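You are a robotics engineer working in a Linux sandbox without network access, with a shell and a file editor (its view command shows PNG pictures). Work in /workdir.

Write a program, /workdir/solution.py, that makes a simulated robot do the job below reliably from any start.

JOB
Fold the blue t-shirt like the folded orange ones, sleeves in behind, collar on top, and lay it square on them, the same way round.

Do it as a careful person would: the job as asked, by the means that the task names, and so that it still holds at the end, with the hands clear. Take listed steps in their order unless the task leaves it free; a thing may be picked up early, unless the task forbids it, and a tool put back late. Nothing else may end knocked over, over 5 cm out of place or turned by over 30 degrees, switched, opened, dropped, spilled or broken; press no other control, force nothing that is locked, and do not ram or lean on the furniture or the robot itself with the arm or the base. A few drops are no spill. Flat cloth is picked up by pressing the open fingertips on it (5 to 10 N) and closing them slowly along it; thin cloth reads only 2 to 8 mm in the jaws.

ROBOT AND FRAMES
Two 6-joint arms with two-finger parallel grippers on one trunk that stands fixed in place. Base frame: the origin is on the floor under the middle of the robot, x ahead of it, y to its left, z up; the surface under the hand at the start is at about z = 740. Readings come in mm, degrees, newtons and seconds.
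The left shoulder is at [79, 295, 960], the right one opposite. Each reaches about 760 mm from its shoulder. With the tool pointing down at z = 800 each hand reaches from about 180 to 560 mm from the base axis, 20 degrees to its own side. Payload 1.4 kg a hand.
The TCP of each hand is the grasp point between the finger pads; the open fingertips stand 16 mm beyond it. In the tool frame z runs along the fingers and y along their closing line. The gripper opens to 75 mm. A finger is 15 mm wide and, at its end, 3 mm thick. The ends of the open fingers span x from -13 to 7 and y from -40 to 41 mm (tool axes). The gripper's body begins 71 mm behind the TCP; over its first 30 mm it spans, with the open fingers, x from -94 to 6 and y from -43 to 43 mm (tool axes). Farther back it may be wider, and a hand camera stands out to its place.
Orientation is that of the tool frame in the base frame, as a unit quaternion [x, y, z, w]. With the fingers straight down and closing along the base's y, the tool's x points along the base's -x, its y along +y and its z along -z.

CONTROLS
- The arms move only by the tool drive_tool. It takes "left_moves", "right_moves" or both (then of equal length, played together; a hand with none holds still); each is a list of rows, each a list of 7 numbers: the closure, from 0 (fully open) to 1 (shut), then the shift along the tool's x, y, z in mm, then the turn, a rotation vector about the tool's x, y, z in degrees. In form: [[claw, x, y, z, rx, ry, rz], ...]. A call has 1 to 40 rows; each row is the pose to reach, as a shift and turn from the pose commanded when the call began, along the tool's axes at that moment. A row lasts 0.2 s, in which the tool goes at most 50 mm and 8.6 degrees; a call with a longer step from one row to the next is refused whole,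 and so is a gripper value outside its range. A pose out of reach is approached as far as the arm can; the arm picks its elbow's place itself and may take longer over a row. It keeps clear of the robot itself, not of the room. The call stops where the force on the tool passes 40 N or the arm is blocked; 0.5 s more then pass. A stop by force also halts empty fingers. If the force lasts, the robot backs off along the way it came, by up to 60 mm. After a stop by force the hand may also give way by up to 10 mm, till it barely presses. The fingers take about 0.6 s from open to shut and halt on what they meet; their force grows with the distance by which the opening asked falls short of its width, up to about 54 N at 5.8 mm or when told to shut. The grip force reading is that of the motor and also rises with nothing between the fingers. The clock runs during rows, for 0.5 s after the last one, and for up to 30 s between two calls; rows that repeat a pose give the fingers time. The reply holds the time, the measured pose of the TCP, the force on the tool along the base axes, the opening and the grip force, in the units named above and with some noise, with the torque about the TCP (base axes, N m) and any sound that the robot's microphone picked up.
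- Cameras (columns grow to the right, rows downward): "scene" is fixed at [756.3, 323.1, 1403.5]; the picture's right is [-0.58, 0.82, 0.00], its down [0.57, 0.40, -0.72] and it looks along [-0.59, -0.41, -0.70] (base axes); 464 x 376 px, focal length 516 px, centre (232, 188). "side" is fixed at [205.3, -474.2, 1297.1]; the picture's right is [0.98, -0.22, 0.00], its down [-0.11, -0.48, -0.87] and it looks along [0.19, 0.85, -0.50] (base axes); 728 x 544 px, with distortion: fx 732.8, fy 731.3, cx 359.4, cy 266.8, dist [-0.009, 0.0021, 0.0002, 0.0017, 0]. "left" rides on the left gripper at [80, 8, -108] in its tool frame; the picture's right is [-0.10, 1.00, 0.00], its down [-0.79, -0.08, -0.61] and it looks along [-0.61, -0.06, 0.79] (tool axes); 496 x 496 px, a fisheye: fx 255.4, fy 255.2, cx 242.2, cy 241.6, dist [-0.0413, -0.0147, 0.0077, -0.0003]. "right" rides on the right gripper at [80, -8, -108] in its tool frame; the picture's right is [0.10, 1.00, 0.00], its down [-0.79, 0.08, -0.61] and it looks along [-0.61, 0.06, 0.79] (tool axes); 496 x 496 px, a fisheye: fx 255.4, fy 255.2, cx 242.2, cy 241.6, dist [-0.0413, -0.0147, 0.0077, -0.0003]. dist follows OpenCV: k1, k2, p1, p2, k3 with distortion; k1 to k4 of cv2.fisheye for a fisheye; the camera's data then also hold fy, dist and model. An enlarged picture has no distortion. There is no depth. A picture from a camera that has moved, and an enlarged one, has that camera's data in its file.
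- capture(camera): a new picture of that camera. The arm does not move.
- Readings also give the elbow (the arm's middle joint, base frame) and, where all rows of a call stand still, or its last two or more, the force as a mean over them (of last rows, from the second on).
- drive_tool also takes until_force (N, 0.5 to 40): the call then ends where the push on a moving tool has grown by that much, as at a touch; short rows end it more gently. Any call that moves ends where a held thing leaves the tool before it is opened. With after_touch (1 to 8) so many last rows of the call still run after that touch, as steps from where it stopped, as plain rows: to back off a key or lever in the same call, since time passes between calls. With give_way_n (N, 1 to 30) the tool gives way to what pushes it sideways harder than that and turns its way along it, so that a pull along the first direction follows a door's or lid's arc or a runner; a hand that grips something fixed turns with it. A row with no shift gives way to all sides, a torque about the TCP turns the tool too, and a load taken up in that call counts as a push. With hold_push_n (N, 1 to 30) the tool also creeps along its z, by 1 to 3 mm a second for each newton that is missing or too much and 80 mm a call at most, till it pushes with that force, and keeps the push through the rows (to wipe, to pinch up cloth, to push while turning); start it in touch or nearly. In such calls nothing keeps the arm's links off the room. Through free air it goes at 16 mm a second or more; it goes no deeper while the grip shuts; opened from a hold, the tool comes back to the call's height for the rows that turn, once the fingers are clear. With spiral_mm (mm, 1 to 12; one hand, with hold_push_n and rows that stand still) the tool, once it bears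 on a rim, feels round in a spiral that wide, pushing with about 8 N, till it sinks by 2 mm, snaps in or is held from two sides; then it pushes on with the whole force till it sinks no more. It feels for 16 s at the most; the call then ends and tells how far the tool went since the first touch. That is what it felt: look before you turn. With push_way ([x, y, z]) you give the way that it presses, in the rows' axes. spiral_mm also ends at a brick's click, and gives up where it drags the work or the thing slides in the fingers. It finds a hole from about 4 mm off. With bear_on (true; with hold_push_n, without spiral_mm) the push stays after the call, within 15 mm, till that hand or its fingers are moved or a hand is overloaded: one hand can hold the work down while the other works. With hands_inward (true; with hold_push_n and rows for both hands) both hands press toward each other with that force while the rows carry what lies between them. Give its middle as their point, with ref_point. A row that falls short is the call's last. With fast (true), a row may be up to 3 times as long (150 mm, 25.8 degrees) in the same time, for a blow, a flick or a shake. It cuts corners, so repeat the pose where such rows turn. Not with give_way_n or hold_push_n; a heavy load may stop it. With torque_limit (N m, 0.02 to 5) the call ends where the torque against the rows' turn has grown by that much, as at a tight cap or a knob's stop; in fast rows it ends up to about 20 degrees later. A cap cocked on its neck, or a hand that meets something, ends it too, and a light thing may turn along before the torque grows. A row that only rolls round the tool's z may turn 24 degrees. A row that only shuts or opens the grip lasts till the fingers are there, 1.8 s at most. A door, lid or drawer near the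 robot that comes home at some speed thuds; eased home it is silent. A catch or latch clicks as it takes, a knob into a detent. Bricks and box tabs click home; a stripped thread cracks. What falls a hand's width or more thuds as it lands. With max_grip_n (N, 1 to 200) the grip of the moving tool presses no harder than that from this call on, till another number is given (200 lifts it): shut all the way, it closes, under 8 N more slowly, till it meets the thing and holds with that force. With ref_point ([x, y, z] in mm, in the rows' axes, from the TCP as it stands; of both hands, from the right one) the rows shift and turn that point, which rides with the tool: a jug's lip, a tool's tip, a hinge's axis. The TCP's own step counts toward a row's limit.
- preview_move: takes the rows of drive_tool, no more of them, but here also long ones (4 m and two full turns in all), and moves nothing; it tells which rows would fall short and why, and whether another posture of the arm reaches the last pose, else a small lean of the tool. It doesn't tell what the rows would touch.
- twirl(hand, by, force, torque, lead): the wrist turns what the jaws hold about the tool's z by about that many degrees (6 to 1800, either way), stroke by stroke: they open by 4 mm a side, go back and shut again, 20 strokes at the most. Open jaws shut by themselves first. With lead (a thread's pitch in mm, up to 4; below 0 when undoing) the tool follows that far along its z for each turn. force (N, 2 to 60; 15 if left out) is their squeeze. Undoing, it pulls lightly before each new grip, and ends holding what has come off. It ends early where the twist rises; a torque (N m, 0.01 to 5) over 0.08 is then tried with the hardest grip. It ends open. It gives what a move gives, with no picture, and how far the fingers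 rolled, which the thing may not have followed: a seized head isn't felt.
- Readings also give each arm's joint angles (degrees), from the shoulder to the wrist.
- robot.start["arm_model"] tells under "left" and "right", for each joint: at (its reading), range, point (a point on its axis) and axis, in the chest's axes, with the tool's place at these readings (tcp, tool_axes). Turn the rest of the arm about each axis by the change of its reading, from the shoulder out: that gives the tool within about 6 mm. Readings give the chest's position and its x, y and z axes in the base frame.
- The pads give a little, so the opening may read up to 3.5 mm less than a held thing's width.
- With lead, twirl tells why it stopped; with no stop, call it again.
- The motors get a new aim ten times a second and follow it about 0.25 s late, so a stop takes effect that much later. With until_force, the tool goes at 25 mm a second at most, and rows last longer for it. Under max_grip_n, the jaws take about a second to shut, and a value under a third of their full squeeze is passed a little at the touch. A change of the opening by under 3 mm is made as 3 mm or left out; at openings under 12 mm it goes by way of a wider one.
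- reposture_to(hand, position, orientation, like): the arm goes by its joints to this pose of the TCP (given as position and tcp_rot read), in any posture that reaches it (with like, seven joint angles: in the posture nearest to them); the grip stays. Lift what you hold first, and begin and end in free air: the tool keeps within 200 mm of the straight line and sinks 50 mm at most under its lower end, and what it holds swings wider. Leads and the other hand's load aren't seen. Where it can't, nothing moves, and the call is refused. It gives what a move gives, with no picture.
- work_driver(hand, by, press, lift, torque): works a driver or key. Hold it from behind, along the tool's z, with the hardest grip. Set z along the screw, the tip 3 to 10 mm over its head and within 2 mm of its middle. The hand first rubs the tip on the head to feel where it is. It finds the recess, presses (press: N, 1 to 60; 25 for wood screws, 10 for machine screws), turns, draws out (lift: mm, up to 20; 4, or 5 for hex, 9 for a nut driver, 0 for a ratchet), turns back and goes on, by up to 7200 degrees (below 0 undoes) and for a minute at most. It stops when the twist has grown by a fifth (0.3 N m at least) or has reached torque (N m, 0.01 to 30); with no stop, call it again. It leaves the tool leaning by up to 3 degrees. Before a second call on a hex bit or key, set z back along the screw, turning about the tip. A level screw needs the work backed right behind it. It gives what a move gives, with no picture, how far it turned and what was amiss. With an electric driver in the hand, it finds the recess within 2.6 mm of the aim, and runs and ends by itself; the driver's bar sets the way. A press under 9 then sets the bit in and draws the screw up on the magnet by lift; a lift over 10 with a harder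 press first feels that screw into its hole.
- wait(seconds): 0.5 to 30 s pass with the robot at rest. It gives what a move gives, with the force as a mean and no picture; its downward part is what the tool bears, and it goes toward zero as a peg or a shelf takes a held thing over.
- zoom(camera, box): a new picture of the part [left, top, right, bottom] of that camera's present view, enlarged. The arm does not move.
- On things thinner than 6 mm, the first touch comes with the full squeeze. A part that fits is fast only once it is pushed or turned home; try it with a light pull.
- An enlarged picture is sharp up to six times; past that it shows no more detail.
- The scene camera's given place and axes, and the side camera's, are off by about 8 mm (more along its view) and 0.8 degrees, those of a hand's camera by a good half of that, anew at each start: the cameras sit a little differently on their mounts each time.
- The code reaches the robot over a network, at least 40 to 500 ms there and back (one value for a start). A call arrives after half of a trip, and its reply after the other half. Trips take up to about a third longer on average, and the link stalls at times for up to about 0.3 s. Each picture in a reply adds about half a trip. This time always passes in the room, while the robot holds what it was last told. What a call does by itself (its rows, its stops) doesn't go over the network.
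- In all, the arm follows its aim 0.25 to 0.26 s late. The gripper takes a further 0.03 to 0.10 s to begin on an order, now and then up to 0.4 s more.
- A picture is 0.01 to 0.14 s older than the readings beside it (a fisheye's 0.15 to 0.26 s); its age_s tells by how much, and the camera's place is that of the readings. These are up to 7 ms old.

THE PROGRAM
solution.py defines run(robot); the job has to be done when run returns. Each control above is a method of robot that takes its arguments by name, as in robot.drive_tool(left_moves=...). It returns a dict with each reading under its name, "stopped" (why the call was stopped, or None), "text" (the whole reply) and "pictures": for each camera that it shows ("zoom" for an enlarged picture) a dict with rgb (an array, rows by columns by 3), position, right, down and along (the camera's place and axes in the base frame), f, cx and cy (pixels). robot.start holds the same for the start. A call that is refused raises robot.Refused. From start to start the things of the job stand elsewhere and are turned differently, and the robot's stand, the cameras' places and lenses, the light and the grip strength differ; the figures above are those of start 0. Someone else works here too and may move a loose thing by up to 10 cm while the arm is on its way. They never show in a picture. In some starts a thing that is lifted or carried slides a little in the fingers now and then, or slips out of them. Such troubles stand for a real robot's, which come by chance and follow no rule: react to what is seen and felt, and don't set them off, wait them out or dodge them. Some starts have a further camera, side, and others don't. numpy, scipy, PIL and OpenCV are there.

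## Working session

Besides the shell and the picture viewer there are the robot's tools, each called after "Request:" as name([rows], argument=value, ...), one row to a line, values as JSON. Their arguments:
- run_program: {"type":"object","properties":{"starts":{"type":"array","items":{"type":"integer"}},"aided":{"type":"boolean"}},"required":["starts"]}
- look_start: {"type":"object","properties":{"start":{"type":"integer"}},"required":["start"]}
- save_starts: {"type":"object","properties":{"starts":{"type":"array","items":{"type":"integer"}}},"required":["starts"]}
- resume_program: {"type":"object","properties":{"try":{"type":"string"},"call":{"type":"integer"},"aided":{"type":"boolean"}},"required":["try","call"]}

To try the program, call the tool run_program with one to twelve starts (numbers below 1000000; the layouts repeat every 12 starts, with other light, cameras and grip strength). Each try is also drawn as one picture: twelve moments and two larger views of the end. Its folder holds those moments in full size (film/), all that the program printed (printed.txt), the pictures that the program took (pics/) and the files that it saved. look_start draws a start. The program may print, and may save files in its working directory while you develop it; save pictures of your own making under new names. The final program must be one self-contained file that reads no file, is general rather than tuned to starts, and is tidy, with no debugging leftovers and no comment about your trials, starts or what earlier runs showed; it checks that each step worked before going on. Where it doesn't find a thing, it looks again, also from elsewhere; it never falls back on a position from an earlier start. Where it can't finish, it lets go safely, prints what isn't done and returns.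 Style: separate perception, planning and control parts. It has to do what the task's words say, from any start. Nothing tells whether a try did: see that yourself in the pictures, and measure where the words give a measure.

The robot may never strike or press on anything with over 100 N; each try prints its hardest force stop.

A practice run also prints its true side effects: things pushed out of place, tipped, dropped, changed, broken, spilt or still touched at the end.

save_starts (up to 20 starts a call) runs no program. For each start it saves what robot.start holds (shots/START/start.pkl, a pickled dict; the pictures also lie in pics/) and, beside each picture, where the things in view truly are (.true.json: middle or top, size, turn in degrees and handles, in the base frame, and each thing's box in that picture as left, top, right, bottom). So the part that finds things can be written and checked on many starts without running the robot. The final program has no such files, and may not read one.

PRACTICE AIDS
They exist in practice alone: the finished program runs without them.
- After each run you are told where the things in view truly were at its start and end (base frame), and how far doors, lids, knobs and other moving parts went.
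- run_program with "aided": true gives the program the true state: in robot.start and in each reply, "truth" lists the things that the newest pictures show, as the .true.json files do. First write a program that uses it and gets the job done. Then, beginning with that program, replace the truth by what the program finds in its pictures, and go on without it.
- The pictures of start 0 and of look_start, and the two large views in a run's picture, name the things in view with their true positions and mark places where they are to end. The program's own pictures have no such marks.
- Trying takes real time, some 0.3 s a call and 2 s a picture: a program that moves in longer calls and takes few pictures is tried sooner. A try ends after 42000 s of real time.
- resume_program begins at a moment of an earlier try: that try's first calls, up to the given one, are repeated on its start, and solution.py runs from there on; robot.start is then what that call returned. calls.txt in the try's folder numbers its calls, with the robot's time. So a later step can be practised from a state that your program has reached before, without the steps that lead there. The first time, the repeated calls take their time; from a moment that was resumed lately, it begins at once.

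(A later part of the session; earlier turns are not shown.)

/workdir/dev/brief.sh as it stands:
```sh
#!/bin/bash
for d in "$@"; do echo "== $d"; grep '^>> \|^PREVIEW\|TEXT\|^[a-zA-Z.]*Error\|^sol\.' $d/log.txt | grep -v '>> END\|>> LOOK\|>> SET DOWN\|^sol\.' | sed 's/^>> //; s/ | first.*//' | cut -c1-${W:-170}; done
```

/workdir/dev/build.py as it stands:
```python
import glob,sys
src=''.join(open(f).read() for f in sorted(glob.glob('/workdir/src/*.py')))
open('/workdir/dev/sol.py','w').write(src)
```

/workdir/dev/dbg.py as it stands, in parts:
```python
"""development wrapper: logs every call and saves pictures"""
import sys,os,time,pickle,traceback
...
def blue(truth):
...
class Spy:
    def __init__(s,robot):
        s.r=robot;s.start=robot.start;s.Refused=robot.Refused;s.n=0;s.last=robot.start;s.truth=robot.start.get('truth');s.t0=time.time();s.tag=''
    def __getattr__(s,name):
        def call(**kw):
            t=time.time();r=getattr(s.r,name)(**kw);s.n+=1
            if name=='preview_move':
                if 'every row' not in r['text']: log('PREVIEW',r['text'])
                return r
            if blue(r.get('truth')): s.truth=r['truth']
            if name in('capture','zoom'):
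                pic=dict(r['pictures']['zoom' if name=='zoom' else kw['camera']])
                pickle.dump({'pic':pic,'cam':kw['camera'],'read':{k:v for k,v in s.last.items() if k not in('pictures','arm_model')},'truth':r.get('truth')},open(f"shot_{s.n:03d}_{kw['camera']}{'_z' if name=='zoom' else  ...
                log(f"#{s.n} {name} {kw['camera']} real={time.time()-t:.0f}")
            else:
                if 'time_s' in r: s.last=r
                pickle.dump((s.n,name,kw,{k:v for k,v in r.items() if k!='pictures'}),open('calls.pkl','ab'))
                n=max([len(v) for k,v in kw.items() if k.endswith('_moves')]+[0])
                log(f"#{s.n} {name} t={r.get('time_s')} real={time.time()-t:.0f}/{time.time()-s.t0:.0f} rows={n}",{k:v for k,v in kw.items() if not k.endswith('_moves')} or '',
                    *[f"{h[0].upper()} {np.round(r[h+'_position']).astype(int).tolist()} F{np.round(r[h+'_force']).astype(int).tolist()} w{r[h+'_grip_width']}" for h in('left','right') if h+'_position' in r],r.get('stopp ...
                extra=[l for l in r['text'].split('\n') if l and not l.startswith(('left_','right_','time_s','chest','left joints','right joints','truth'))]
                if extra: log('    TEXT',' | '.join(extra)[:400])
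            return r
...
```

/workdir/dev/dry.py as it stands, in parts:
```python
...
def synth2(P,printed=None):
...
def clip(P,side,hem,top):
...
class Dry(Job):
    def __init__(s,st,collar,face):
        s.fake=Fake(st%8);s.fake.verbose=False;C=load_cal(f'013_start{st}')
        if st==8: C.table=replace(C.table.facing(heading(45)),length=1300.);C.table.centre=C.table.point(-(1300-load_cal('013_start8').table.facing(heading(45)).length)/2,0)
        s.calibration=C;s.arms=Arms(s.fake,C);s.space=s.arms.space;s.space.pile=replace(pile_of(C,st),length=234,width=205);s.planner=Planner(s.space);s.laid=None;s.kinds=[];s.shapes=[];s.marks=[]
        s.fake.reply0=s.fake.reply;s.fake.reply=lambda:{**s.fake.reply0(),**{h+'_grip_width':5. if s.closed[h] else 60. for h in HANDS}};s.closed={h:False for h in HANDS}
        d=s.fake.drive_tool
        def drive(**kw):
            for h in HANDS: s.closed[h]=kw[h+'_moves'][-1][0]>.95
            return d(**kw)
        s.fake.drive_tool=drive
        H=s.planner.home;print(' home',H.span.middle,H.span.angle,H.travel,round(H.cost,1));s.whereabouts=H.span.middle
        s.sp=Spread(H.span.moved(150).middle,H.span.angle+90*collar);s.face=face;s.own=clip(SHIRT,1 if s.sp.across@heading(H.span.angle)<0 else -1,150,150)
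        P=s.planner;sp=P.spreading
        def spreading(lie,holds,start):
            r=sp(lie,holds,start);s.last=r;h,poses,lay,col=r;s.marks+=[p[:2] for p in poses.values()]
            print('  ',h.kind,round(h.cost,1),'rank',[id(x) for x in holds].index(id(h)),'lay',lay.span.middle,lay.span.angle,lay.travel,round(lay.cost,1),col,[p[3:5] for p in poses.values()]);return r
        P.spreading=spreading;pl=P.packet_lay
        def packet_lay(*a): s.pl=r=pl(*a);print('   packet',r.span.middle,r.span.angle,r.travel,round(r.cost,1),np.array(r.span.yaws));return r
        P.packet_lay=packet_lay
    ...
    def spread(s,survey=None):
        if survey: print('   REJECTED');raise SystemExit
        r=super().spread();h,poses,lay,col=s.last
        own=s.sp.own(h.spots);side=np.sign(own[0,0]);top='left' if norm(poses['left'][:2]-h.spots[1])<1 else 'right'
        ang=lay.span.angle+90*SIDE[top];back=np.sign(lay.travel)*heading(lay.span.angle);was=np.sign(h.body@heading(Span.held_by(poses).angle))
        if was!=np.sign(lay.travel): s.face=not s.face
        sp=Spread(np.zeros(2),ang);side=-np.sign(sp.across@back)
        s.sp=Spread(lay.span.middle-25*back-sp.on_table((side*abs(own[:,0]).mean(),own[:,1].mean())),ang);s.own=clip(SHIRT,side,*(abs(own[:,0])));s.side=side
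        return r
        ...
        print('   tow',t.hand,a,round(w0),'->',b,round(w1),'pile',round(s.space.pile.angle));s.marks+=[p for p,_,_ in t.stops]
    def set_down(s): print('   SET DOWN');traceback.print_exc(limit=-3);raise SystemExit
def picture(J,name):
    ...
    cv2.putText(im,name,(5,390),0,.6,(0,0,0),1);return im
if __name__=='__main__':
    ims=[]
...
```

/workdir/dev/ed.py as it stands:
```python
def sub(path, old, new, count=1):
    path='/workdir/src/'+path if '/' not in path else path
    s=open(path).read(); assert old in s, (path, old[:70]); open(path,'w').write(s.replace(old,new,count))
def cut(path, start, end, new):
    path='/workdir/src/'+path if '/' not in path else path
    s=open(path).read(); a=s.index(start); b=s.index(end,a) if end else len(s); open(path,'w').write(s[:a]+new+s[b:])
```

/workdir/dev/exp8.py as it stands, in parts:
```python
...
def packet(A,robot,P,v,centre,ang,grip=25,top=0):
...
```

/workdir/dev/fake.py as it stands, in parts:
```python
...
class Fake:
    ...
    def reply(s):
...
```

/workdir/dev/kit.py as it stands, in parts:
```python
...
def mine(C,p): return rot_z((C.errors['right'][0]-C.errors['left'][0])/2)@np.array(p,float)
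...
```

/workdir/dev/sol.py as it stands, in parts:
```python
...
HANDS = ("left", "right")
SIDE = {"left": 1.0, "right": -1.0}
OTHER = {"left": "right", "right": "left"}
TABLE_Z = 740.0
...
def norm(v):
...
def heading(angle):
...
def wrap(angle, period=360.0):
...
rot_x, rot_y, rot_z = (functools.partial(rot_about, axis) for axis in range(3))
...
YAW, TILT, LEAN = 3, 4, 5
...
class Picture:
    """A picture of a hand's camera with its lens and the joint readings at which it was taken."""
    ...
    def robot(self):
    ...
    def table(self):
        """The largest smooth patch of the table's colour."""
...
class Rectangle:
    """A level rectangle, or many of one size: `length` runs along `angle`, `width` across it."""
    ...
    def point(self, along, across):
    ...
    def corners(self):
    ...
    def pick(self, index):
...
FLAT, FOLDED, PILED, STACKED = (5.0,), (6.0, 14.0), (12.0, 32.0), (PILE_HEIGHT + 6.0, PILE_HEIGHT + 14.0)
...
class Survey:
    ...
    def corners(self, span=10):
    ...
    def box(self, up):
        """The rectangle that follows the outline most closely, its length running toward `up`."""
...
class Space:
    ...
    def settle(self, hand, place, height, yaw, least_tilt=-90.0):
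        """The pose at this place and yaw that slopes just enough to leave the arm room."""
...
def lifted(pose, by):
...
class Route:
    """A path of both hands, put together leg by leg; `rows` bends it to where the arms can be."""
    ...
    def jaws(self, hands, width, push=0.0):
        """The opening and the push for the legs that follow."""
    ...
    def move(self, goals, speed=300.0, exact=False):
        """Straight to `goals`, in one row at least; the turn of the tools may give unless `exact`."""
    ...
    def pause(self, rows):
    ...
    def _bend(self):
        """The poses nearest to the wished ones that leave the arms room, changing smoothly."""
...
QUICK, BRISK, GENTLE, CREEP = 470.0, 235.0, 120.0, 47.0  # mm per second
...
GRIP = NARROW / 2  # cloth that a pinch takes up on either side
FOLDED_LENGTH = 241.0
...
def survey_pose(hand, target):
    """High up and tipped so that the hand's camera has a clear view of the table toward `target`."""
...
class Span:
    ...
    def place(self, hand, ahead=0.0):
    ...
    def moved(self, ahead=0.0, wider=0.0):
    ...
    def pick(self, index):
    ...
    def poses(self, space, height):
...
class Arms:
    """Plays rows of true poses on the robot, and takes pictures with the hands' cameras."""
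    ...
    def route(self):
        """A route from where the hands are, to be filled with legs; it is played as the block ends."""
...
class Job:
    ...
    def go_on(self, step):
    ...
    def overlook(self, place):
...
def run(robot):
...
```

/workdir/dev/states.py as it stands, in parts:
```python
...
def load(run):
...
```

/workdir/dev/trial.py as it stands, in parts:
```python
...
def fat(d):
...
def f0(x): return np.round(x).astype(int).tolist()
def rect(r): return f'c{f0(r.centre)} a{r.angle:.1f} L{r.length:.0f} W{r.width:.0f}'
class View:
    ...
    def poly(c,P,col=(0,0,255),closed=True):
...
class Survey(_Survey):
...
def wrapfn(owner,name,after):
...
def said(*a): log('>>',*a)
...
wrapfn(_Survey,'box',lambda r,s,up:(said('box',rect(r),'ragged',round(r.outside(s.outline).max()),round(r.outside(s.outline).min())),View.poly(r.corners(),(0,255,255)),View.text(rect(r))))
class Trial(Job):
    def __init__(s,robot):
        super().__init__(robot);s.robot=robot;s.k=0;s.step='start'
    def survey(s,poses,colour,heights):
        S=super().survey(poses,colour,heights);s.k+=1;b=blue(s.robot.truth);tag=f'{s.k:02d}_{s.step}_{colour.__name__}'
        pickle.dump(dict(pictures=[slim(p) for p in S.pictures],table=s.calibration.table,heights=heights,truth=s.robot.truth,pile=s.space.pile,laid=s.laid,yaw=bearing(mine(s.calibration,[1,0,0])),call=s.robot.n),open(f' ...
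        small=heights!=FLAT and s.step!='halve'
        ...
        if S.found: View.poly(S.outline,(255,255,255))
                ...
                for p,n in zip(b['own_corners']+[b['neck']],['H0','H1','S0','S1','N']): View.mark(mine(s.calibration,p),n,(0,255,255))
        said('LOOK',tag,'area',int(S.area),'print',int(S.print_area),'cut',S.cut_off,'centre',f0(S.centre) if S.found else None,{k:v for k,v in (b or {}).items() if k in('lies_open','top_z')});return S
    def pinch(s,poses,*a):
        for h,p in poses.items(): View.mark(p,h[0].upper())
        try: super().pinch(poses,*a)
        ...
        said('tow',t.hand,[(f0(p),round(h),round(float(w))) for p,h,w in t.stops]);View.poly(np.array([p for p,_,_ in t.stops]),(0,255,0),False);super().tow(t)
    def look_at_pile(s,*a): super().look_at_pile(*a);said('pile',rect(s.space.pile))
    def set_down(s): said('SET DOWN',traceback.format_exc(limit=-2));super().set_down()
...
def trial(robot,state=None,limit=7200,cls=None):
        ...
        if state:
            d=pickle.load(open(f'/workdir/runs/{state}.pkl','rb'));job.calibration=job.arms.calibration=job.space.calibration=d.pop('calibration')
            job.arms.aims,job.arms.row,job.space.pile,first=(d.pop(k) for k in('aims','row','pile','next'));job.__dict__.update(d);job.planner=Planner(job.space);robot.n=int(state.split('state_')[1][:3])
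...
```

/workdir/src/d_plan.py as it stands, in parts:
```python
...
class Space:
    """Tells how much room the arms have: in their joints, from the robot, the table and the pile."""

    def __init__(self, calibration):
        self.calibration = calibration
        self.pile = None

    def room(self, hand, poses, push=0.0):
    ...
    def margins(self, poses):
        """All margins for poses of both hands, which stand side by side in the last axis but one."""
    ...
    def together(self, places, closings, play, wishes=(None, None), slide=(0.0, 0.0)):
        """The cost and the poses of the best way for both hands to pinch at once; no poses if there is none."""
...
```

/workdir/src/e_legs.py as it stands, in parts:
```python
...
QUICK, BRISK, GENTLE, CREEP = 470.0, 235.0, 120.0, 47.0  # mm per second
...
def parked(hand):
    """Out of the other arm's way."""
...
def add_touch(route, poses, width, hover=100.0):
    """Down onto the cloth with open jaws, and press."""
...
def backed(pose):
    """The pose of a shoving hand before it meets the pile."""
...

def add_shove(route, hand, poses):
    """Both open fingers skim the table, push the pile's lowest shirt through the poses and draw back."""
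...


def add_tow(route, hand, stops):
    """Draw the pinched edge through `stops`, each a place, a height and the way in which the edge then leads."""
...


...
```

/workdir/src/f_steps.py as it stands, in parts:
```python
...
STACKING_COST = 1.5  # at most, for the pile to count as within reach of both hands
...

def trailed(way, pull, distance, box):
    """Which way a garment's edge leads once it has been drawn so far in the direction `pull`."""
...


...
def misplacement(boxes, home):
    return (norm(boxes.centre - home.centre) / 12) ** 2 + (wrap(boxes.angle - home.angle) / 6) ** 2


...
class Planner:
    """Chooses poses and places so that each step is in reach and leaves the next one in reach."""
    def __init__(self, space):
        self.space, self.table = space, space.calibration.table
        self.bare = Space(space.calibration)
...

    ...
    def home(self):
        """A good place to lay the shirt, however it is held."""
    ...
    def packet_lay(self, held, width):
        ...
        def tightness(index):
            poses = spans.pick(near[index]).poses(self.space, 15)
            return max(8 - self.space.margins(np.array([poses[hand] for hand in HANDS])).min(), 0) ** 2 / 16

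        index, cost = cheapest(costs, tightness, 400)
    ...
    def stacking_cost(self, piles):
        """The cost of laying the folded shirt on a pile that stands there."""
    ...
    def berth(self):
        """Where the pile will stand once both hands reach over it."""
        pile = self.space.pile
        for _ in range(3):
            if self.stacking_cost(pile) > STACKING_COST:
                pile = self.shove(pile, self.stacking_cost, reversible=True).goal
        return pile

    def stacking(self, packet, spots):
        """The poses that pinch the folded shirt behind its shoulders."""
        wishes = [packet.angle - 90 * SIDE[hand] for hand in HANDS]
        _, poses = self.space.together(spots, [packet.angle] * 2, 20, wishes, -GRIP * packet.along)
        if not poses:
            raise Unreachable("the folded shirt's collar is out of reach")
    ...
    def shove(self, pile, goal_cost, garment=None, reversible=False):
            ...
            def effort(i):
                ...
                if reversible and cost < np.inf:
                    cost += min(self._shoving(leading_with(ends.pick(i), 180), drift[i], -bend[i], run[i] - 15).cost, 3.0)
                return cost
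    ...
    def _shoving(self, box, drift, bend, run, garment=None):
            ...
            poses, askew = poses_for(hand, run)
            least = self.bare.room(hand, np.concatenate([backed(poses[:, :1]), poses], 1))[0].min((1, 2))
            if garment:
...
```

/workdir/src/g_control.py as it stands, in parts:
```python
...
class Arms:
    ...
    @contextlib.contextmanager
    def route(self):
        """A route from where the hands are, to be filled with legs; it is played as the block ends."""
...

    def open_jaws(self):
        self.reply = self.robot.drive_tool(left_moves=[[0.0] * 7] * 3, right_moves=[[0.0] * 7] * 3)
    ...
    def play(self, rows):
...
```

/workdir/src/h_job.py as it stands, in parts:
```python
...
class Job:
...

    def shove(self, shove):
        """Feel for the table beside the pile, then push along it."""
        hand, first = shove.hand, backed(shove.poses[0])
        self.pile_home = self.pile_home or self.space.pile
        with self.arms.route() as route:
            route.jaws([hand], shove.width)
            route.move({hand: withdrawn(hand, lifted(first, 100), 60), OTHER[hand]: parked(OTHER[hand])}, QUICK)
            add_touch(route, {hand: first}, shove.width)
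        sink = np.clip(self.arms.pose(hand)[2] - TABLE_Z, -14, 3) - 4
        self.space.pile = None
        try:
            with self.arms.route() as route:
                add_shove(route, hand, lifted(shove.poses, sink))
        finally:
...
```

```bash
cd /workdir/dev; python3 - <<'E'
from ed import *
sub('f_steps.py',"drift[i], -bend[i], run[i] - 15).cost, 3.0)","drift[i], -bend[i], run[i] - 10).cost, 3.0)")
sub('f_steps.py',"(norm(boxes.centre - home.centre) / 12) ** 2 + (wrap(boxes.angle - home.angle) / 6) ** 2","(norm(boxes.centre - home.centre) / 13) ** 2 + (wrap(boxes.angle - home.angle) / 9) ** 2")
cut('f_steps.py',"        pile = self.space.pile\n        for _ in range(3):\n            if self.stacking_cost","    def stacking(self","""        pile = self.space.pile
        with contextlib.suppress(Unreachable):
            for _ in range(3):
                if self.stacking_cost(pile) > STACKING_COST:
                    pile = self.shove(pile, self.stacking_cost, reversible=True).goal
        return pile

""")
sub('/workdir/dev/trial.py',"    def look_at_pile(s,*a):","""    def shove(s,t):
        said('shove',t.hand,t.width,'from',rect(s.space.pile),'to',rect(t.end),'goal',rect(t.goal),f0(t.poses[0]),f0(t.poses[-1]));View.poly(t.poses,(0,255,0),False);super().shove(t)
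    def look_at_pile(s,*a):""")
sub('/workdir/dev/trial.py',"class Trial(Job):","""wrapfn(_Survey,'frame',lambda r,s,up:said('frame',rect(r)))
wrapfn(sol.Planner,'pile_lay',lambda r,*a:said('pile lay',f0(r[0].span.middle),round(float(r[0].span.angle)),round(r[0].span.gap),round(r[1])))
class Trial(Job):""")
sub('/workdir/dev/trial.py',"{k:v for k,v in (b or {}).items() if k in('lies_open','top_z')});return S","{k:v for k,v in (b or {}).items() if k in('lies_open','top_z')})\n        if heights not in(FLAT,FOLDED): said('truth',[(t['name'][:8],f0(mine(s.calibration,t['centre'])),t.get('yaw'),t.get('tilt')) for t in s.robot.seen if 'shirt' in t['name']])\n        return S")
sub('/workdir/dev/dbg.py',"s.t0=time.time();s.tag=''","s.t0=time.time();s.tag='';s.seen=[]")
sub('/workdir/dev/dbg.py',"            if blue(r.get('truth'))","            s.seen=r.get('truth') or s.seen\n            if blue(r.get('truth'))")
E
cat > dry2.py <<'E'
"""dry run of the end game from a saved strip"""
import sys;sys.path.insert(0,'/workdir/dev')
from dry import *
import trial
class Dry2(Job):
    def __init__(s,state,look):
        d=pickle.load(open(f'/workdir/runs/{state}.pkl','rb'));s.fake=Fake(0);s.fake.verbose=False;s.fake.p=dict(zip(HANDS,d['aims']));s.fake.start.update(s.fake.reply())
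        s.calibration=d['calibration'];s.arms=Arms(s.fake,s.calibration);s.space=s.arms.space;s.space.pile=d['pile'];s.arms.row=d['row'];s.planner=Planner(s.space);s.laid=s.pile_home=None;s.kinds=[];s.shapes=[];s.marks=[];s.whereabouts=d['whereabouts']
        s.fake.reply0=s.fake.reply;s.fake.reply=lambda:{**s.fake.reply0(),**{h+'_grip_width':5. if s.closed[h] else 60. for h in HANDS}};s.closed={h:False for h in HANDS}
        dr=s.fake.drive_tool
        def drive(**kw):
            for h in HANDS: s.closed[h]=kw[h+'_moves'][-1][0]>.95
            return dr(**kw)
        s.fake.drive_tool=drive
        L=pickle.load(open(f'/workdir/runs/{look}.pkl','rb'));S=Survey([trial.fat(p) for p in L['pictures']],L['table'],Picture.blue,FOLDED);s.box=replace(S.box(S.print_centre-S.centre),length=470);print('strip',trial.rect(s.box))
        P=s.planner;pl=Planner.packet_lay
        def packet_lay(*a): s.pl=r=pl(*a);print('   packet',r.span.middle,r.span.angle,r.travel,round(r.cost,1),np.array(r.span.yaws));return r
        Planner.packet_lay=packet_lay
    def look_at_pile(s,p): s.go(s.overlook(p));s.planner=Planner(s.space)
    def go(s,poses):
        with s.arms.route() as r: r.move({h:poses.get(h,survey_pose(h,s.whereabouts)) for h in HANDS},QUICK)
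    def look_at_shirt(s,heights=FLAT):
        if heights==STACKED: s.box=s.space.pile
        s.go(s.overlook(s.whereabouts) if heights==STACKED else {});P=s.box.corners();s.shapes.append(P)
        return synth2(P,s.box.point(s.box.length/2-170,0))
    def spread(s,survey=None): print('   REJECTED');raise SystemExit
    def pinch(s,poses,*a):
        s.marks+=[p[:2] for p in poses.values()];print('      pinch',*[np.round(p[[0,1,3,4]]) for p in poses.values()]);super().pinch(poses,*a)
    def halve(s):
        r=super().halve()
        if r==s.stack: s.box=Rectangle(s.pl.span.moved(FOLDED_LENGTH/2-GRIP).middle,s.pl.span.angle,241,210)
        return r
    def shove(s,t): print('   shove',t.hand,t.width,trial.rect(t.end));super().shove(t)
    def tow(s,t):
        super().tow(t);(a,_,w0),(b,_,w1)=t.stops[0],t.stops[-1];R=rot_z(w1-w0)[:2,:2];s.box=replace(s.box,centre=b+R@(s.box.centre-a),angle=s.box.angle+w1-w0)
        print('   tow',t.hand,a,round(w0),'->',b,round(w1));s.marks+=[p for p,_,_ in t.stops]
    def set_down(s): print('   SET DOWN');traceback.print_exc(limit=-4);raise SystemExit
if __name__=='__main__':
    import glob
    st=sys.argv[1];last=lambda p:sorted(glob.glob(f'/workdir/runs/018_start{st}/{p}'))[0][14:-4]
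    t=time.time();J=Dry2(last('state_*halve*'),last('look_*halve*'))
    try: J.go_on(J.halve)
    except SystemExit: pass
    print('  time',round(time.time()-t),'sim',round(J.fake.t))
E
cd ..; python3 dev/build.py; (python3 dev/dry2.py 35 > /tmp/a.txt 2>&1 & python3 dev/dry2.py 34 > /tmp/b.txt 2>&1; wait); cat /tmp/a.txt /tmp/b.txt
```

```text
Traceback (most recent call last):
  File "/workdir/dev/sol.py", line 1745, in go_on
    step, failures = step(), 0
                     ~~~~^^
  File "/workdir/dev/sol.py", line 1954, in stack
    poses = self.planner.stacking(packet, shoulder_spots(survey, packet))
  File "/workdir/dev/sol.py", line 1518, in stacking
    raise Unreachable("the folded shirt's collar is out of reach")
sol.Unreachable: the folded shirt's collar is out of reach
strip c[406, 122] a-83.5 L470 W182
   packet [320. 220.] 0.0 238.5 0.1 [ 80. 100.]
      pinch [485. 137.  -3.   0.] [327. 118.  17.  25.]
   shove right 75.0 c[537, -34] a2.8 L232 W201
stack: the folded shirt's collar is out of reach
   SET DOWN
  time 22 sim 33
strip c[407, 65] a92.8 L470 W187
      pinch [ 417. -142.    3.    0.]
   tow right [ 417.1 -142.3] 273 -> [ 269.5 -169.1] 247
   packet [320.  80.] 20.0 238.5 0.0 [-110.   80.]
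      pinch [272.  49. -43.  15.] [423. -15. 147.  15.]
   shove right 75.0 c[411, -269] a22.8 L235 W207
      pinch [448. 222. -70.   0.] [510.  53.  90.  40.]
   shove right 75.0 c[441, -337] a24.6 L235 W207
  time 26 sim 67
```

```bash
cd /workdir/dev; python3 - <<'E'
from ed import *
sub('d_plan.py',"""    def __init__(self, calibration):
        self.calibration = calibration
        self.pile = None
""","""    def __init__(self, calibration, pile=None):
        self.calibration, self.pile = calibration, pile
""")
sub('f_steps.py',"""            poses = spans.pick(near[index]).poses(self.space, 15)
            return max(8 - self.space.margins(np.array([poses[hand] for hand in HANDS])).min(), 0) ** 2 / 16
""","""            poses, collar = spans.pick(near[index]).poses(self.space, 15), collars.pick(index)
            pickup, _ = collar_pinch(Space(self.space.calibration, self.berth), [collar.place(hand) for hand in HANDS], collar.angle)
            return max(8 - self.space.margins(np.array([poses[hand] for hand in HANDS])).min(), 0) ** 2 / 16 + min(pickup, 8)
""")
sub('f_steps.py',"""        wishes = [packet.angle - 90 * SIDE[hand] for hand in HANDS]
        _, poses = self.space.together(spots, [packet.angle] * 2, 20, wishes, -GRIP * packet.along)
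""","""        _, poses = collar_pinch(self.space, spots, packet.angle)
""")
sub('f_steps.py',"def trailed(",'''def collar_pinch(space, spots, up):
    """The cost and the poses of pinching at these spots, the hands' fingers sloping toward each other."""
    return space.together(spots, [up] * 2, 20, [up - 90 * SIDE[hand] for hand in HANDS], -GRIP * heading(up))


def trailed(''')
E
cd ..; python3 dev/build.py; (python3 dev/dry2.py 35 > /tmp/a.txt 2>&1 & python3 dev/dry2.py 26 > /tmp/b.txt 2>&1; wait); cat /tmp/a.txt /tmp/b.txt
```

```text
Traceback (most recent call last):
  File "/workdir/dev/sol.py", line 1864, in shove
    with self.arms.route() as route:
         ~~~~~~~~~~~~~~~^^
  File "/workdir/dev/sol.py", line 1682, in route
    self.play(route.rows())
              ~~~~~~~~~~^^
  File "/workdir/dev/sol.py", line 938, in rows
    raise Unreachable("the arms have no room for this move")
sol.Unreachable: the arms have no room for this move
strip c[406, 122] a-83.5 L470 W182
   packet [320. 280.] -20.0 238.5 1.5 [ 80. 100.]
      pinch [485. 137.  -3.   0.] [327. 118.  17.  25.]
   shove right 75.0 c[537, -34] a2.8 L232 W201
      pinch [ 510.  307. -110.    0.] [448. 138.  70.  30.]
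   shove left 0.0 c[543, -109] a-0.8 L232 W201
inspect: the arms have no room for this move
   SET DOWN
  time 27 sim 53
Traceback (most recent call last):
  File "/workdir/dev/sol.py", line 1864, in shove
    with self.arms.route() as route:
         ~~~~~~~~~~~~~~~^^
  File "/workdir/dev/sol.py", line 1682, in route
    self.play(route.rows())
              ~~~~~~~~~~^^
  File "/workdir/dev/sol.py", line 938, in rows
    raise Unreachable("the arms have no room for this move")
sol.Unreachable: the arms have no room for this move
strip c[482, -24] a94.5 L470 W190
      pinch [466. 184.   4.   0.]
   tow left [466.2 184. ] 94 -> [475.5 212.5] 92
      pinch [ 493. -203.    2.    0.]
   tow right [ 492.7 -202.9] 272 -> [ 490.  -232.8] 272
   packet [320. 100.] 15.0 238.5 4.1 [270. 260.]
      pinch [400. -33.   2.  35.] [568. -27.  -8.  25.]
   shove right 75.0 c[475, -142] a22.7 L235 W203
stack: the arms have no room for this move
   SET DOWN
  time 26 sim 42
```

```bash
cd /workdir/dev; cat >> trial.py <<'E'
_rows=sol.Route.rows
def rows(s):
    try: return _rows(s)
    except Unreachable:
        least,P=s._bend();m=s.space.margins(P);m[~np.array(s.slack).any((1,2))]=9;k,j=np.unravel_index(m.argmin(),m.shape)
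        t=f"NO ROOM point {k}/{len(P)} {[h+n for h in 'LR' for n in ('1','2','3','4','5','6','body','below')][j] if j<16 else 'arms'} {least:.1f} {f0(P[k])} from {f0(P[0])} to {f0(P[-1])}"
        (said if 'runs' in os.getcwd() else print)(t);raise
sol.Route.rows=rows
E
cd ..; (python3 dev/dry2.py 35 > /tmp/a.txt 2>&1 & python3 dev/dry2.py 26 > /tmp/b.txt 2>&1; wait); grep -h "NO ROOM" /tmp/a.txt /tmp/b.txt
```

```text
NO ROOM point 1/14 Lbelow -3.0 [[538, 105, 722, 79, -12, -35], [280, -359, 1107, -15, 30, 0]] from [[538, 105, 740, 79, -12, -35], [280, -359, 1107, -15, 30, 0]] to [[505, 47, 872, 72, -12, -35], [280, -359, 1107, -15, 30, 0]]
NO ROOM point 15/21 R3 -12.5 [[281, 359, 1107, 15, 34, 0], [550, -249, 732, -66, -14, 0]] from [[281, 359, 1107, 15, 33, 0], [471, -552, 740, -107, -14, 0]] to [[281, 359, 1107, 15, 34, 0], [540, -250, 871, -76, -11, 3]]
```

```bash
cd /workdir/dev; python3 - <<'E'
from ed import *
cut('e_legs.py',"def add_shove(","def add_tow(",'''def add_probe(route, hand, pose, width):
    """One hand comes down beside the pile and presses on the table."""
    route.jaws([hand], width)
    route.move({hand: route.space.settle(hand, pose[:2], 130, pose[YAW]), OTHER[hand]: parked(OTHER[hand])}, QUICK)
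    add_touch(route, {hand: pose}, width, 45.0)


def add_shove(route, hand, poses):
    """The fingers skim the table, push the pile's lowest shirt through the poses and draw back."""
    route.move({hand: backed(poses[0])}, CREEP, exact=True)
    for pose in poses:
        route.move({hand: pose}, GENTLE, exact=True)
    route.pause(2)
    last = backed(poses[-1])
    route.move({hand: lifted(last, 10)}, GENTLE, exact=True)
    route.move({hand: route.space.settle(hand, last[:2], 130, last[YAW])}, BRISK)


''')
cut('h_job.py',"    def shove(self, shove):","    def set_down(",'''    def shove(self, shove):
        """Feel for the table beside the pile, then push along it."""
        self.pile_home = self.pile_home or self.space.pile
        with self.arms.route() as route:
            add_probe(route, shove.hand, backed(shove.poses[0]), shove.width)
        self.space.pile = None
        try:
            with self.arms.route(np.clip(self.arms.pose(shove.hand)[2] - TABLE_Z, -14, 3) - 4) as route:
                add_shove(route, shove.hand, shove.poses)
        finally:
            self.space.pile = shove.end

''')
cut('g_control.py',"    def route(self):","    def open_jaws",'''    def route(self, rise=0.0):
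        """A route from where the hands are, to be filled with legs; it is played, higher by `rise`, as the block ends."""
        route = Route(self.space, self.row)
        yield route
        self.play([replace(row, poses=lifted(row.poses, rise)) for row in route.rows()])

''')
E
cd ..; python3 dev/build.py; for p in "35 26" "25 31"; do set -- $p; (python3 dev/dry2.py $1 > /tmp/a.txt 2>&1 & python3 dev/dry2.py $2 > /tmp/b.txt 2>&1; wait); cat /tmp/a.txt /tmp/b.txt; done
```

```text
strip c[406, 122] a-83.5 L470 W182
   packet [320. 280.] -20.0 238.5 1.5 [ 80. 100.]
      pinch [485. 137.  -3.   0.] [327. 118.  17.  25.]
   shove right 75.0 c[537, -34] a2.8 L232 W201
      pinch [ 510.  307. -110.    0.] [448. 138.  70.  30.]
   shove left 0.0 c[543, -109] a-0.8 L232 W201
   shove left 0.0 c[546, -185] a-2.9 L232 W201
   shove right 0.0 c[564, -279] a-7.2 L232 W201
  time 31 sim 77
Traceback (most recent call last):
  File "/workdir/dev/sol.py", line 1689, in route
    self.play([replace(row, poses=lifted(row.poses, rise)) for row in route.rows()])
                                                                      ~~~~~~~~~~^^
  File "/workdir/dev/trial.py", line 108, in rows
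    try: return _rows(s)
                ~~~~~^^^
  File "/workdir/dev/sol.py", line 938, in rows
    raise Unreachable("the arms have no room for this move")
sol.Unreachable: the arms have no room for this move
strip c[482, -24] a94.5 L470 W190
      pinch [466. 184.   4.   0.]
   tow left [466.2 184. ] 94 -> [475.5 212.5] 92
      pinch [ 493. -203.    2.    0.]
   tow right [ 492.7 -202.9] 272 -> [ 490.  -232.8] 272
   packet [320. 100.] 15.0 238.5 4.1 [270. 260.]
      pinch [400. -33.   2.  35.] [568. -27.  -8.  25.]
   shove right 75.0 c[475, -142] a22.7 L235 W203
NO ROOM point 15/20 R3 -13.3 [[280, 359, 1107, 15, 31, 0], [550, -249, 750, -66, -14, 0]] from [[280, 359, 1107, 15, 31, 0], [471, -552, 740, -107, -14, 0]] to [[280, 359, 1107, 15, 31, 0], [550, -249, 870, -66, 2, 5]]
stack: the arms have no room for this move
   SET DOWN
  time 27 sim 42
strip c[426, 16] a98.1 L470 W185
   packet [320.  20.] 15.0 238.5 1.3 [260. 270.]
      pinch [347.   0.  -2.  25.] [507.  23.   8.  20.]
   shove right 75.0 c[410, -243] a9.1 L235 W208
      pinch [460. 149. -85.   0.] [506. -24.  85.  25.]
   shove right 75.0 c[432, -377] a9.1 L235 W208
  time 21 sim 57
strip c[390, 68] a-80.0 L470 W181
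   packet [320. 180.] 0.0 238.5 0.8 [ 70. 110.]
      pinch [467.  87. -10.   0.] [312.  59.  30.  25.]
   shove right 75.0 c[427, -198] a-1.0 L232 W202
      pinch [489. 270. -90.   0.] [489.  90.  80.  35.]
   shove right 75.0 c[418, -412] a-11.3 L232 W202
  time 28 sim 56
```

```bash
cd /workdir/dev; python3 - <<'E'
from ed import *
sub('f_steps.py',"np.concatenate([backed(poses[:, :1]), poses], 1)","np.concatenate([backed(poses[:, [0, -1]]), poses], 1)")
E
cd ..; python3 dev/build.py; for p in "35 26"; do set -- $p; (python3 dev/dry2.py $1 > /tmp/a.txt 2>&1 & python3 dev/dry2.py $2 > /tmp/b.txt 2>&1; wait); cat /tmp/a.txt /tmp/b.txt; done; cat solution.py; ls runs/018_start35/ runs/018_start34 | head -80; W=200 dev/brief.sh runs/018_start35 | tail -30
```

```text
strip c[406, 122] a-83.5 L470 W182
   packet [320. 280.] -20.0 238.5 1.5 [ 80. 100.]
      pinch [485. 137.  -3.   0.] [327. 118.  17.  25.]
   shove right 75.0 c[537, -34] a2.8 L232 W201
      pinch [ 510.  307. -110.    0.] [448. 138.  70.  30.]
   shove left 0.0 c[543, -109] a-0.8 L232 W201
   shove left 0.0 c[546, -185] a-2.9 L232 W201
   shove right 0.0 c[564, -279] a-7.2 L232 W201
  time 32 sim 77
strip c[482, -24] a94.5 L470 W190
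      pinch [466. 184.   4.   0.]
   tow left [466.2 184. ] 94 -> [475.5 212.5] 92
      pinch [ 493. -203.    2.    0.]
   tow right [ 492.7 -202.9] 272 -> [ 490.  -232.8] 272
   packet [320.  40.] 15.0 238.5 2.5 [270. 260.]
      pinch [400. -33.   2.  35.] [568. -27.  -8.  25.]
   shove right 75.0 c[468, -179] a11.3 L235 W203
      pinch [460. 169. -75.   0.] [506.  -4.  95.  30.]
   shove right 75.0 c[489, -411] a-16.7 L235 W203
  time 30 sim 76
import sys
sys.path.insert(0,'/workdir/dev')
def run(robot):
    import trial,exp_push
    trial.trial(robot,cls=exp_push.Push)
runs/018_start34:
calls.pkl
calls.txt
film.png
log.txt
look_01_start_orange.pkl
look_02_spread_blue.pkl
look_03_spread_blue.pkl
look_04_spread_blue.pkl
look_05_tuck_blue.pkl
look_06_tuck_blue.pkl
look_07_halve_blue.pkl
look_08_halve_blue.pkl
look_09_spread_blue.pkl
look_10_spread_blue.pkl
look_11_spread_blue.pkl
look_12_spread_blue.pkl
look_13_spread_blue.pkl
look_14_spread_blue.pkl
printed.txt
shot_003_left.pkl
shot_004_right.pkl
shot_007_left.pkl
shot_008_right.pkl
shot_011_left.pkl
shot_012_right.pkl
shot_015_left.pkl
shot_016_right.pkl
shot_019_left.pkl
shot_020_right.pkl
shot_023_left.pkl
shot_024_right.pkl
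shot_027_right.pkl
shot_028_right_z.pkl
shot_031_left.pkl
shot_032_right.pkl
shot_033_left_z.pkl
shot_034_right_z.pkl
shot_053_left.pkl
shot_054_right.pkl
shot_055_left_z.pkl
shot_056_right_z.pkl
shot_069_left.pkl
shot_070_right.pkl
shot_071_left_z.pkl
shot_072_right_z.pkl
shot_085_left.pkl
shot_086_right.pkl
shot_087_left_z.pkl
shot_088_right_z.pkl
shot_097_left.pkl
shot_098_right.pkl
shot_099_left_z.pkl
shot_100_right_z.pkl
shot_107_left.pkl
shot_108_right.pkl
shot_109_left_z.pkl
shot_110_right_z.pkl
shot_119_left.pkl
shot_120_right.pkl
shot_121_left_z.pkl
shot_122_right_z.pkl
shot_135_left.pkl
shot_136_right.pkl
shot_137_left_z.pkl
shot_138_right_z.pkl
shot_151_left.pkl
shot_152_right.pkl
shot_153_left_z.pkl
shot_154_right_z.pkl
shot_167_left.pkl
shot_168_right.pkl
shot_169_left_z.pkl
shot_170_right_z.pkl
shot_183_left.pkl
shot_184_right.pkl
shot_185_left_z.pkl
shot_186_right_z.pkl
shot_199_left.pkl
shot_200_right.pkl
taut 348 -> 399
STEP spread call 89 t 110.3
lie score 674 origin [449, 129] angle 280 wings 0.82 0.09 face False
HOLD fold 3.4 rank 0 gap 348 slack True lay [480, 240] 0.0 -362 0.0 None
pinch ('l', [318, 329, 98, 0], 'err', [-2, 0, 0], 5.0) ('r', [369, -16, 98, 0], 'err', [1, 2, 0], 7.7)
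taut 344 -> 364
STEP spread call 103 t 131.2
lie score 684 origin [411, 141] angle 255 wings 0.94 0.03 face False
HOLD fold 0.4 rank 0 gap 396 slack False lay [480, 240] 0.0 -362 0.0 None
pinch ('l', [378, 379, 73, 0], 'err', [-2, 2, -2], 3.7) ('r', [264, -1, 73, 0], 'err', [-2, 2, 0], 3.8)
STEP spread call 115 t 150.8
lie score 870 origin [396, 219] angle 268 wings 0.95 0.0 face True
HOLD fold 0.2 rank 0 gap 398 slack False lay [340, 120] 5.0 362 0.7 right
pinch ('l', [309, 441, -83, 0], 'err', [-4, -1, 0], 3.4) ('r', [286, 43, 87, 0], 'err', [-1, 1, -1], 4.9)
STEP tuck call 127 t 172.0
lie score 962 origin [428, 112] angle 275 wings 0.06 1.0 face True
PRINT flaws [0.1 0.8 0.5 0.6 0.2 0. ] 116 113
pinch ('l', [452, 339, -85, 0], 'err', [5, -2, -2], 4.3) ('r', [515, -74, -85, 0], 'err', [3, -1, -5], 3.8)
STEP halve call 137 t 186.1
box c[406, 122] a-83.5 L451 W182 ragged 12 -11
packet lay [560, 40] -10.0 214 2.0 [80, 100]
pinch ('l', [476, 137, -3, 0], 'err', [0, 0, 2], 4.4) ('r', [329, 120, 17, 25], 'err', [-1, -8, 0], 3.6)
STEP stack call 147 t 210.9
pile c[551, -280] a-20.4 L232 W201
box c[646, 25] a-9.3 L209 W249 ragged 29 -30
tow right [([630, -70], 0, -99), ([621, -99], 45, -100), ([609, -137], 62, -101), ([579, -234], 62, -104), ([566, -262], 62, -105), ([538, -326], 63, -108), ([513, -380], 55, -110)]
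pinch ('r', [630, -70, -9, 35], 'err', [-2, -4, -1], 3.1)
STEP inspect call 161 t 227.3
box c[545, -236] a4.4 L158 W284 ragged 34 -24
DONE
```

```bash
cd /workdir; cat > solution.py <<'E'
import sys
sys.path.insert(0,'/workdir/dev')
def run(robot):
    import trial
    trial.trial(robot,state='018_start35/state_127_tuck',limit=1)
E
```

```text
(no output)
```

Request:
resume_program(try="018_start35", call=127, aided=true)

```text
start 35: the program crashed; ended at 172 s after 0 calls; force stops 0; side effects: none; picture: runs/021_start35/film.png
truly, at the start (base frame, mm): blue t-shirt middle [500.0, 82.0, 766.0], its own corners (two of the hem, then the upper outer ends) [[446.0, 57.0, 746.0], [470.0, 105.0, 742.0], [511.0, 49.0, 741.0], [493.0, 228.0, 747.0]], the middle of its top edge [539.0, 122.0, 742.0], 20% lying open; folded orange t-shirt middle [569.0, -292.0, 771.0], turned -111.0 degrees
truly, at the end (base frame, mm): blue t-shirt middle [463.0, 103.0, 745.0], its own corners (two of the hem, then the upper outer ends) [[578.0, 368.0, 746.0], [363.0, 348.0, 742.0], [465.0, -14.0, 741.0], [696.0, 22.0, 755.0]], the middle of its top edge [454.0, -115.0, 742.0], 79% lying open; folded orange t-shirt middle [568.0, -286.0, 750.0], turned -114.0 degrees; folded orange t-shirt middle [569.0, -292.0, 771.0], turned -111.0 degrees
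Traceback (most recent call last):
  File "solution.py", line 5, in run
    trial.trial(robot,state='018_start35/state_127_tuck',limit=1)
    ~~~~~~~~~~~^^^^^^^^^^^^^^^^^^^^^^^^^^^^^^^^^^^^^^^^^^^^^^^^^^
  File "/workdir/dev/trial.py", line 91, in trial
    robot=Spy(robot);job=(cls or Trial)(robot);sol.print=lambda *a:said('PRINT',*a);t0=time.time();store=job.store
                         ~~~~~~~~~~~~~~^^^^^^^
  File "/workdir/dev/trial.py", line 55, in __init__
    super().__init__(robot);s.robot=robot;s.k=0;s.step='start'
    ~~~~~~~~~~~~~~~~^^^^^^^
  File "/workdir/dev/sol.py", line 1741, in __init__
    self.calibration = Calibration(robot.start)
                       ~~~~~~~~~~~^^^^^^^^^^^^^
  File "/workdir/dev/sol.py", line 395, in __init__
    data = start["pictures"][hand]
           ~~~~~~~~~~~~~~~~~^^^^^^
KeyError: 'left'
```

```bash
cd /workdir/dev; python3 - <<'E'
from ed import *
sub('/workdir/dev/trial.py',"    robot=Spy(robot);job=","    robot=Spy(robot)\n    if state: robot.start={**robot.start,'pictures':pickle.load(open('/workdir/shots/0/start.pkl','rb'))['pictures']}\n    job=")
E
sed -n 195,297p ../src/b_vision.py
```

```text
        return replace(self, centre=new.point(*old.local(self.centre)), angle=self.angle + wrap(new.angle - old.angle))

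    def facing(self, way):
        """The same rectangle, with its length along the side that points most nearly this way."""
        quarters = int(round(wrap(bearing(way) - self.angle) / 90))
        sides = (self.width, self.length) if quarters % 2 else (self.length, self.width)
        return Rectangle(self.centre, wrap(self.angle + 90 * quarters), *sides)

    @classmethod
    def around(cls, points):
        centre, (length, width), angle = cv2.minAreaRect(np.asarray(points, np.float32))
        return cls(np.array(centre, float), angle, length, width)


class Calibration:
    """Each arm's joint offsets and camera seat, fitted so that all pictures agree on the table."""

    SPREAD = np.array([1.0, 0.5, 0.5, 2.5, 2.5, 2.5, 2.5, 2.5, 2.5, 0.35, 0.35, 0.35])

    def __init__(self, start):
        self.errors = {hand: np.zeros(12) for hand in HANDS}
        self.table = None
        self.sightings = []
        self.mounts = {}
        for hand in HANDS:
            data = start["pictures"][hand]
            axes = Rotation.from_quat(start[hand + "_tcp_rot"]).as_matrix()
            lens = Rotation.from_matrix(np.stack([data["right"], data["down"], data["along"]], 1))
            seat = axes.T @ (data["position"] - np.array(start[hand + "_position"])) - [0, 0, FINGERTIP]
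            self.mounts[hand] = seat, axes.T @ lens.as_matrix()

    def true_pose(self, hand, readings):
        return pose_at(hand, bent_joints(hand, readings, self.errors[hand][:6]))

    def readings_for(self, hand, joints):
        """The motor readings at which the links truly stand at these joint angles."""
        return 2 * joints - bent_joints(hand, joints, self.errors[hand][:6])

    def camera_pose(self, hand, readings, errors=None):
        errors = self.errors[hand] if errors is None else errors
        position, axes = tool_frame(hand, bent_joints(hand, readings, errors[:6]))
        seat, lens = self.mounts[hand]
        return position + axes @ (seat + errors[6:9]), axes @ lens @ rot_vector(errors[9:])

    def locate(self, picture):
        picture.position, picture.axes = self.camera_pose(picture.hand, picture.joints)
        return picture

    def fit(self, pictures):
        """Fit anew with these pictures added; returns the share of edge points that agree."""
        self.sightings += [(p.hand, p.joints, table_edge_rays(p)) for p in pictures]
        table = self.table or self._rough_table(pictures)
        spread = np.tile(self.SPREAD, 2)
        x = np.r_[table.centre, table.angle, table.length, table.width, *self.errors.values()]
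        for tolerance in (1.0,) if self.table else (20.0, 6.0, 2.0, 1.0):
            def residuals(x):
                miss = self._misses(x) / tolerance
                return np.r_[0.4 * np.sign(miss) * np.sqrt(np.log1p(miss ** 2)), x[5:] / spread]
            x = least_squares(residuals, x, x_scale=np.r_[10, 10, 1, 10, 10, spread], max_nfev=10).x
        self.table = Rectangle(x[:2], *x[2:5])
        self.errors = {"left": x[5:17], "right": x[17:]}
        return np.mean(abs(self._misses(x)) < 2.0)

    def _rough_table(self, pictures):
        grid = Grid((-900, -1400), (1500, 1400), 10.0)
        votes = sum(grid.warp(self.locate(p), p.table(), TABLE_Z) for p in pictures)
        outline = outer_contour(largest_patch(shrink(votes > 1.5, 2)))
        if len(outline) < 50:
            raise Failure("the table was not found")
        return Rectangle.around(grid.to_world(outline))

    def _misses(self, x):
        """By how many pixels each edge point misses the table's outline under the guess x."""
        corners = np.c_[Rectangle(x[:2], *x[2:5]).corners(), np.full(4, TABLE_Z)]
        misses = []
        for hand, joints, rays in self.sightings:
            position, axes = self.camera_pose(hand, joints, x[5:17] if hand == "left" else x[17:])
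            towards = corners - position
            normals = unit(np.cross(np.roll(towards, -1, 0), towards))
            misses.append(255.0 * (rays @ (normals @ axes).T).min(1))
        return np.concatenate(misses)


class Grid:
    """A map of the table from above: columns run along x, rows along y."""

    def __init__(self, low, high, cell):
        self.low, self.cell = np.array(low, float), cell
        columns, rows = np.ceil((np.array(high) - self.low) / cell).astype(int)
        self.shape = (rows, columns)
        self.points = self.to_world(np.stack(np.meshgrid(np.arange(columns), np.arange(rows)), -1))

    def to_world(self, cells):
        return self.low + self.cell * np.asarray(cells, float)

    def to_cells(self, points):
        return (np.asarray(points, float) - self.low) / self.cell

    def pixels(self, picture, z):
        return picture.project(np.dstack([self.points, np.full(self.shape, z)]))

    def warp(self, picture, image, z):
        return sample(image, self.pixels(picture, z))
```

Request:
resume_program(try="018_start35", call=127, aided=true)

```text
start 35: the program ran to its end; ended at 357 s after 122 calls; force stops 1, the hardest at 40 N; side effects: ct pile was pushed out of place; picture: runs/022_start35/film.png
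truly, at the start (base frame, mm): blue t-shirt middle [500.0, 82.0, 766.0], its own corners (two of the hem, then the upper outer ends) [[446.0, 57.0, 746.0], [470.0, 105.0, 742.0], [511.0, 49.0, 741.0], [493.0, 228.0, 747.0]], the middle of its top edge [539.0, 122.0, 742.0], 20% lying open; folded orange t-shirt middle [569.0, -292.0, 771.0], turned -111.0 degrees
truly, at the end (base frame, mm): blue t-shirt middle [570.0, -77.0, 781.0], its own corners (two of the hem, then the upper outer ends) [[661.0, 22.0, 786.0], [473.0, 21.0, 752.0], [629.0, -171.0, 784.0], [663.0, -15.0, 782.0]], the middle of its top edge [703.0, -84.0, 785.0], 38% lying open
9 steps ['>> TIMEOUT\n']
```

```bash
cd /workdir; W=260 dev/brief.sh runs/022_start35; python3 dev/mont.py /tmp/m.png 4 400 runs/022_start35/top_*.png
```

```text
== runs/022_start35
STEP tuck call 127 t 172.0
lie score 967 origin [425, 110] angle 276 wings 0.0 0.99 face True
PRINT flaws [0.1 0.4 0.2 0.4 0.1 0. ] 110 110
pinch ('l', [463, 335, -84, 0], 'err', [6, -2, -2], 3.8) ('r', [517, -70, 86, 20], 'err', [3, 2, -3], 3.7)
STEP halve call 137 t 186.8
box c[417, 120] a-83.6 L449 W187 ragged 11 -9
packet lay [320, 280] -20.0 238 1.2 [80, 100]
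pinch ('l', [498, 136, -4, 5], 'err', [0, 1, -1], 3.8) ('r', [335, 118, 16, 30], 'err', [2, -7, 1], 4.1)
STEP stack call 147 t 223.1
truth [('blue t-s', [426, 263, 755], None, None), ('folded o', [572, -286, 771], -111.0, 0), ('folded o', [571, -280, 750], -114.0, 0)]
pile c[549, -278] a-20.8 L231 W201
box c[408, 265] a-19.1 L221 W231 ragged 19 -30
frame c[414, 263] a-19.1 L232 W231
shove right 75.0 from c[549, -278] a-20.8 L231 W201 to c[537, -35] a2.6 L231 W201 goal c[537, -35] a2.6 L231 W201 [534, -387, 740, -111, -14, 0] [565, -129, 740, -86, -14, 0]
STEP stack call 161 t 242.8
truth [('blue t-s', [426, 263, 755], None, None), ('folded o', [568, -42, 771], -85.0, 0), ('folded o', [568, -36, 750], -87.0, 0)]
pile c[546, -40] a7.2 L233 W203
box c[409, 263] a-19.0 L223 W236 ragged 18 -30
frame c[414, 262] a-19.0 L233 W236
shove left 0.0 from c[546, -40] a7.2 L233 W203 to c[543, -75] a7.2 L233 W203 goal c[543, -75] a7.2 L233 W203 [553, 70, 740, 80, -12, -10] [549, 23, 740, 75, -12, -10]
STEP stack call 175 t 258.8
truth [('blue t-s', [426, 263, 755], None, None), ('folded o', [568, -72, 771], -84.0, 0)]
pile c[546, -70] a6.4 L233 W203
box c[409, 263] a-18.8 L223 W236 ragged 19 -32
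frame c[414, 262] a-18.8 L233 W236
shove right 75.0 from c[546, -70] a6.4 L233 W203 to c[540, -46] a4.6 L233 W203 goal c[540, -46] a4.6 L233 W203 [561, -178, 740, -84, -14, 0] [547, -142, 740, -86, -14, 0]
STEP stack call 189 t 275.5
truth [('blue t-s', [426, 263, 755], None, None), ('folded o', [564, -58, 771], -84.0, 0), ('folded o', [565, -52, 750], -86.0, 0)]
pile c[541, -57] a7.7 L232 W203
box c[408, 264] a-18.9 L221 W233 ragged 19 -31
frame c[414, 262] a-18.9 L232 W233
shove left 0.0 from c[541, -57] a7.7 L232 W203 to c[542, -71] a7.0 L232 W203 goal c[542, -71] a7.0 L232 W203 [541, 53, 740, 78, -12, -10] [545, 26, 740, 76, -12, -10]
STEP stack call 203 t 292.8
truth [('blue t-s', [426, 263, 755], None, None), ('folded o', [565, -65, 771], -84.0, 0)]
pile c[541, -64] a7.4 L233 W204
box c[408, 264] a-18.4 L221 W235 ragged 18 -29
frame c[413, 262] a-18.4 L232 W235
pinch ('l', [503, 356, -108, 0], 'err', [6, -3, 0], 7.4) ('r', [431, 137, 62, 25], 'err', [6, -2, -1], 4.1)
pile lay [603, -54] 7 229 183
STEP inspect call 217 t 312.5
truth [('blue t-s', [516, -51, 781], None, None), ('folded o', [565, -65, 771], -84.0, 0)]
box c[497, -73] a8.6 L261 W250 ragged 16 -33
frame c[504, -72] a8.6 L277 W250
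shove left 0.0 from c[541, -64] a7.4 L233 W204 to c[543, -161] a2.7 L233 W204 goal c[537, -259] a-2.0 L233 W204 [542, 46, 740, 77, -12, -35] [554, -64, 740, 69, -12, -35]
    TEXT stops so far: 1, the hardest at 40 N | stopped in row 7 (left hand): the force on the tool passed its limit at 40 N (the readings are from after the stop); the commanded pose is now the measured one
PRINT inspect: stopped in row 7 (left hand): the force on the tool passed its limit at 40 N (the readings are from after the stop); the commanded pose is now the measured one
    TEXT stops so far: 1, the hardest at 40 N
STEP inspect call 227 t 324.9
    TEXT stops so far: 1, the hardest at 40 N
truth [('blue t-s', [523, -68, 781], None, None), ('folded o', [569, -86, 771], -90.0, 0), ('folded o', [564, -81, 750], -90.0, 0)]
box c[499, -89] a1.5 L268 W249 ragged 18 -33
frame c[509, -89] a1.5 L286 W249
shove right 0.0 from c[543, -161] a2.7 L233 W204 to c[556, -218] a-1.4 L233 W204 goal c[564, -274] a-5.5 L233 W204 [529, -53, 740, 93, -12, -22] [553, -120, 740, 88, -12, -22]
    TEXT stops so far: 1, the hardest at 40 N
    TEXT stops so far: 1, the hardest at 40 N
    TEXT stops so far: 1, the hardest at 40 N
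truth [('blue t-s', [532, -80, 783], None, None), ('folded o', [569, -86, 771], -90.0, 0), ('folded o', [564, -81, 750], -90.0, 0)]
box c[507, -106] a4.2 L277 W236 ragged 34 -36
frame c[524, -105] a4.2 L312 W236
shove left 0.0 from c[563, -176] a5.4 L233 W204 to c[577, -180] a2.2 L233 W204 goal c[577, -180] a2.2 L233 W204 [433, -112, 740, -153, -12, 10] [465, -108, 740, -150, -12, 10]
    TEXT stops so far: 1, the hardest at 40 N
    TEXT stops so far: 1, the hardest at 40 N
    TEXT stops so far: 1, the hardest at 40 N
truth [('blue t-s', [571, -71, 781], None, None)]
box c[547, -94] a7.1 L281 W238 ragged 35 -37
frame c[565, -92] a7.1 L315 W238
PRINT inspect: the pile cannot be pushed to where it is wanted
    TEXT stops so far: 1, the hardest at 40 N
TIMEOUT
```

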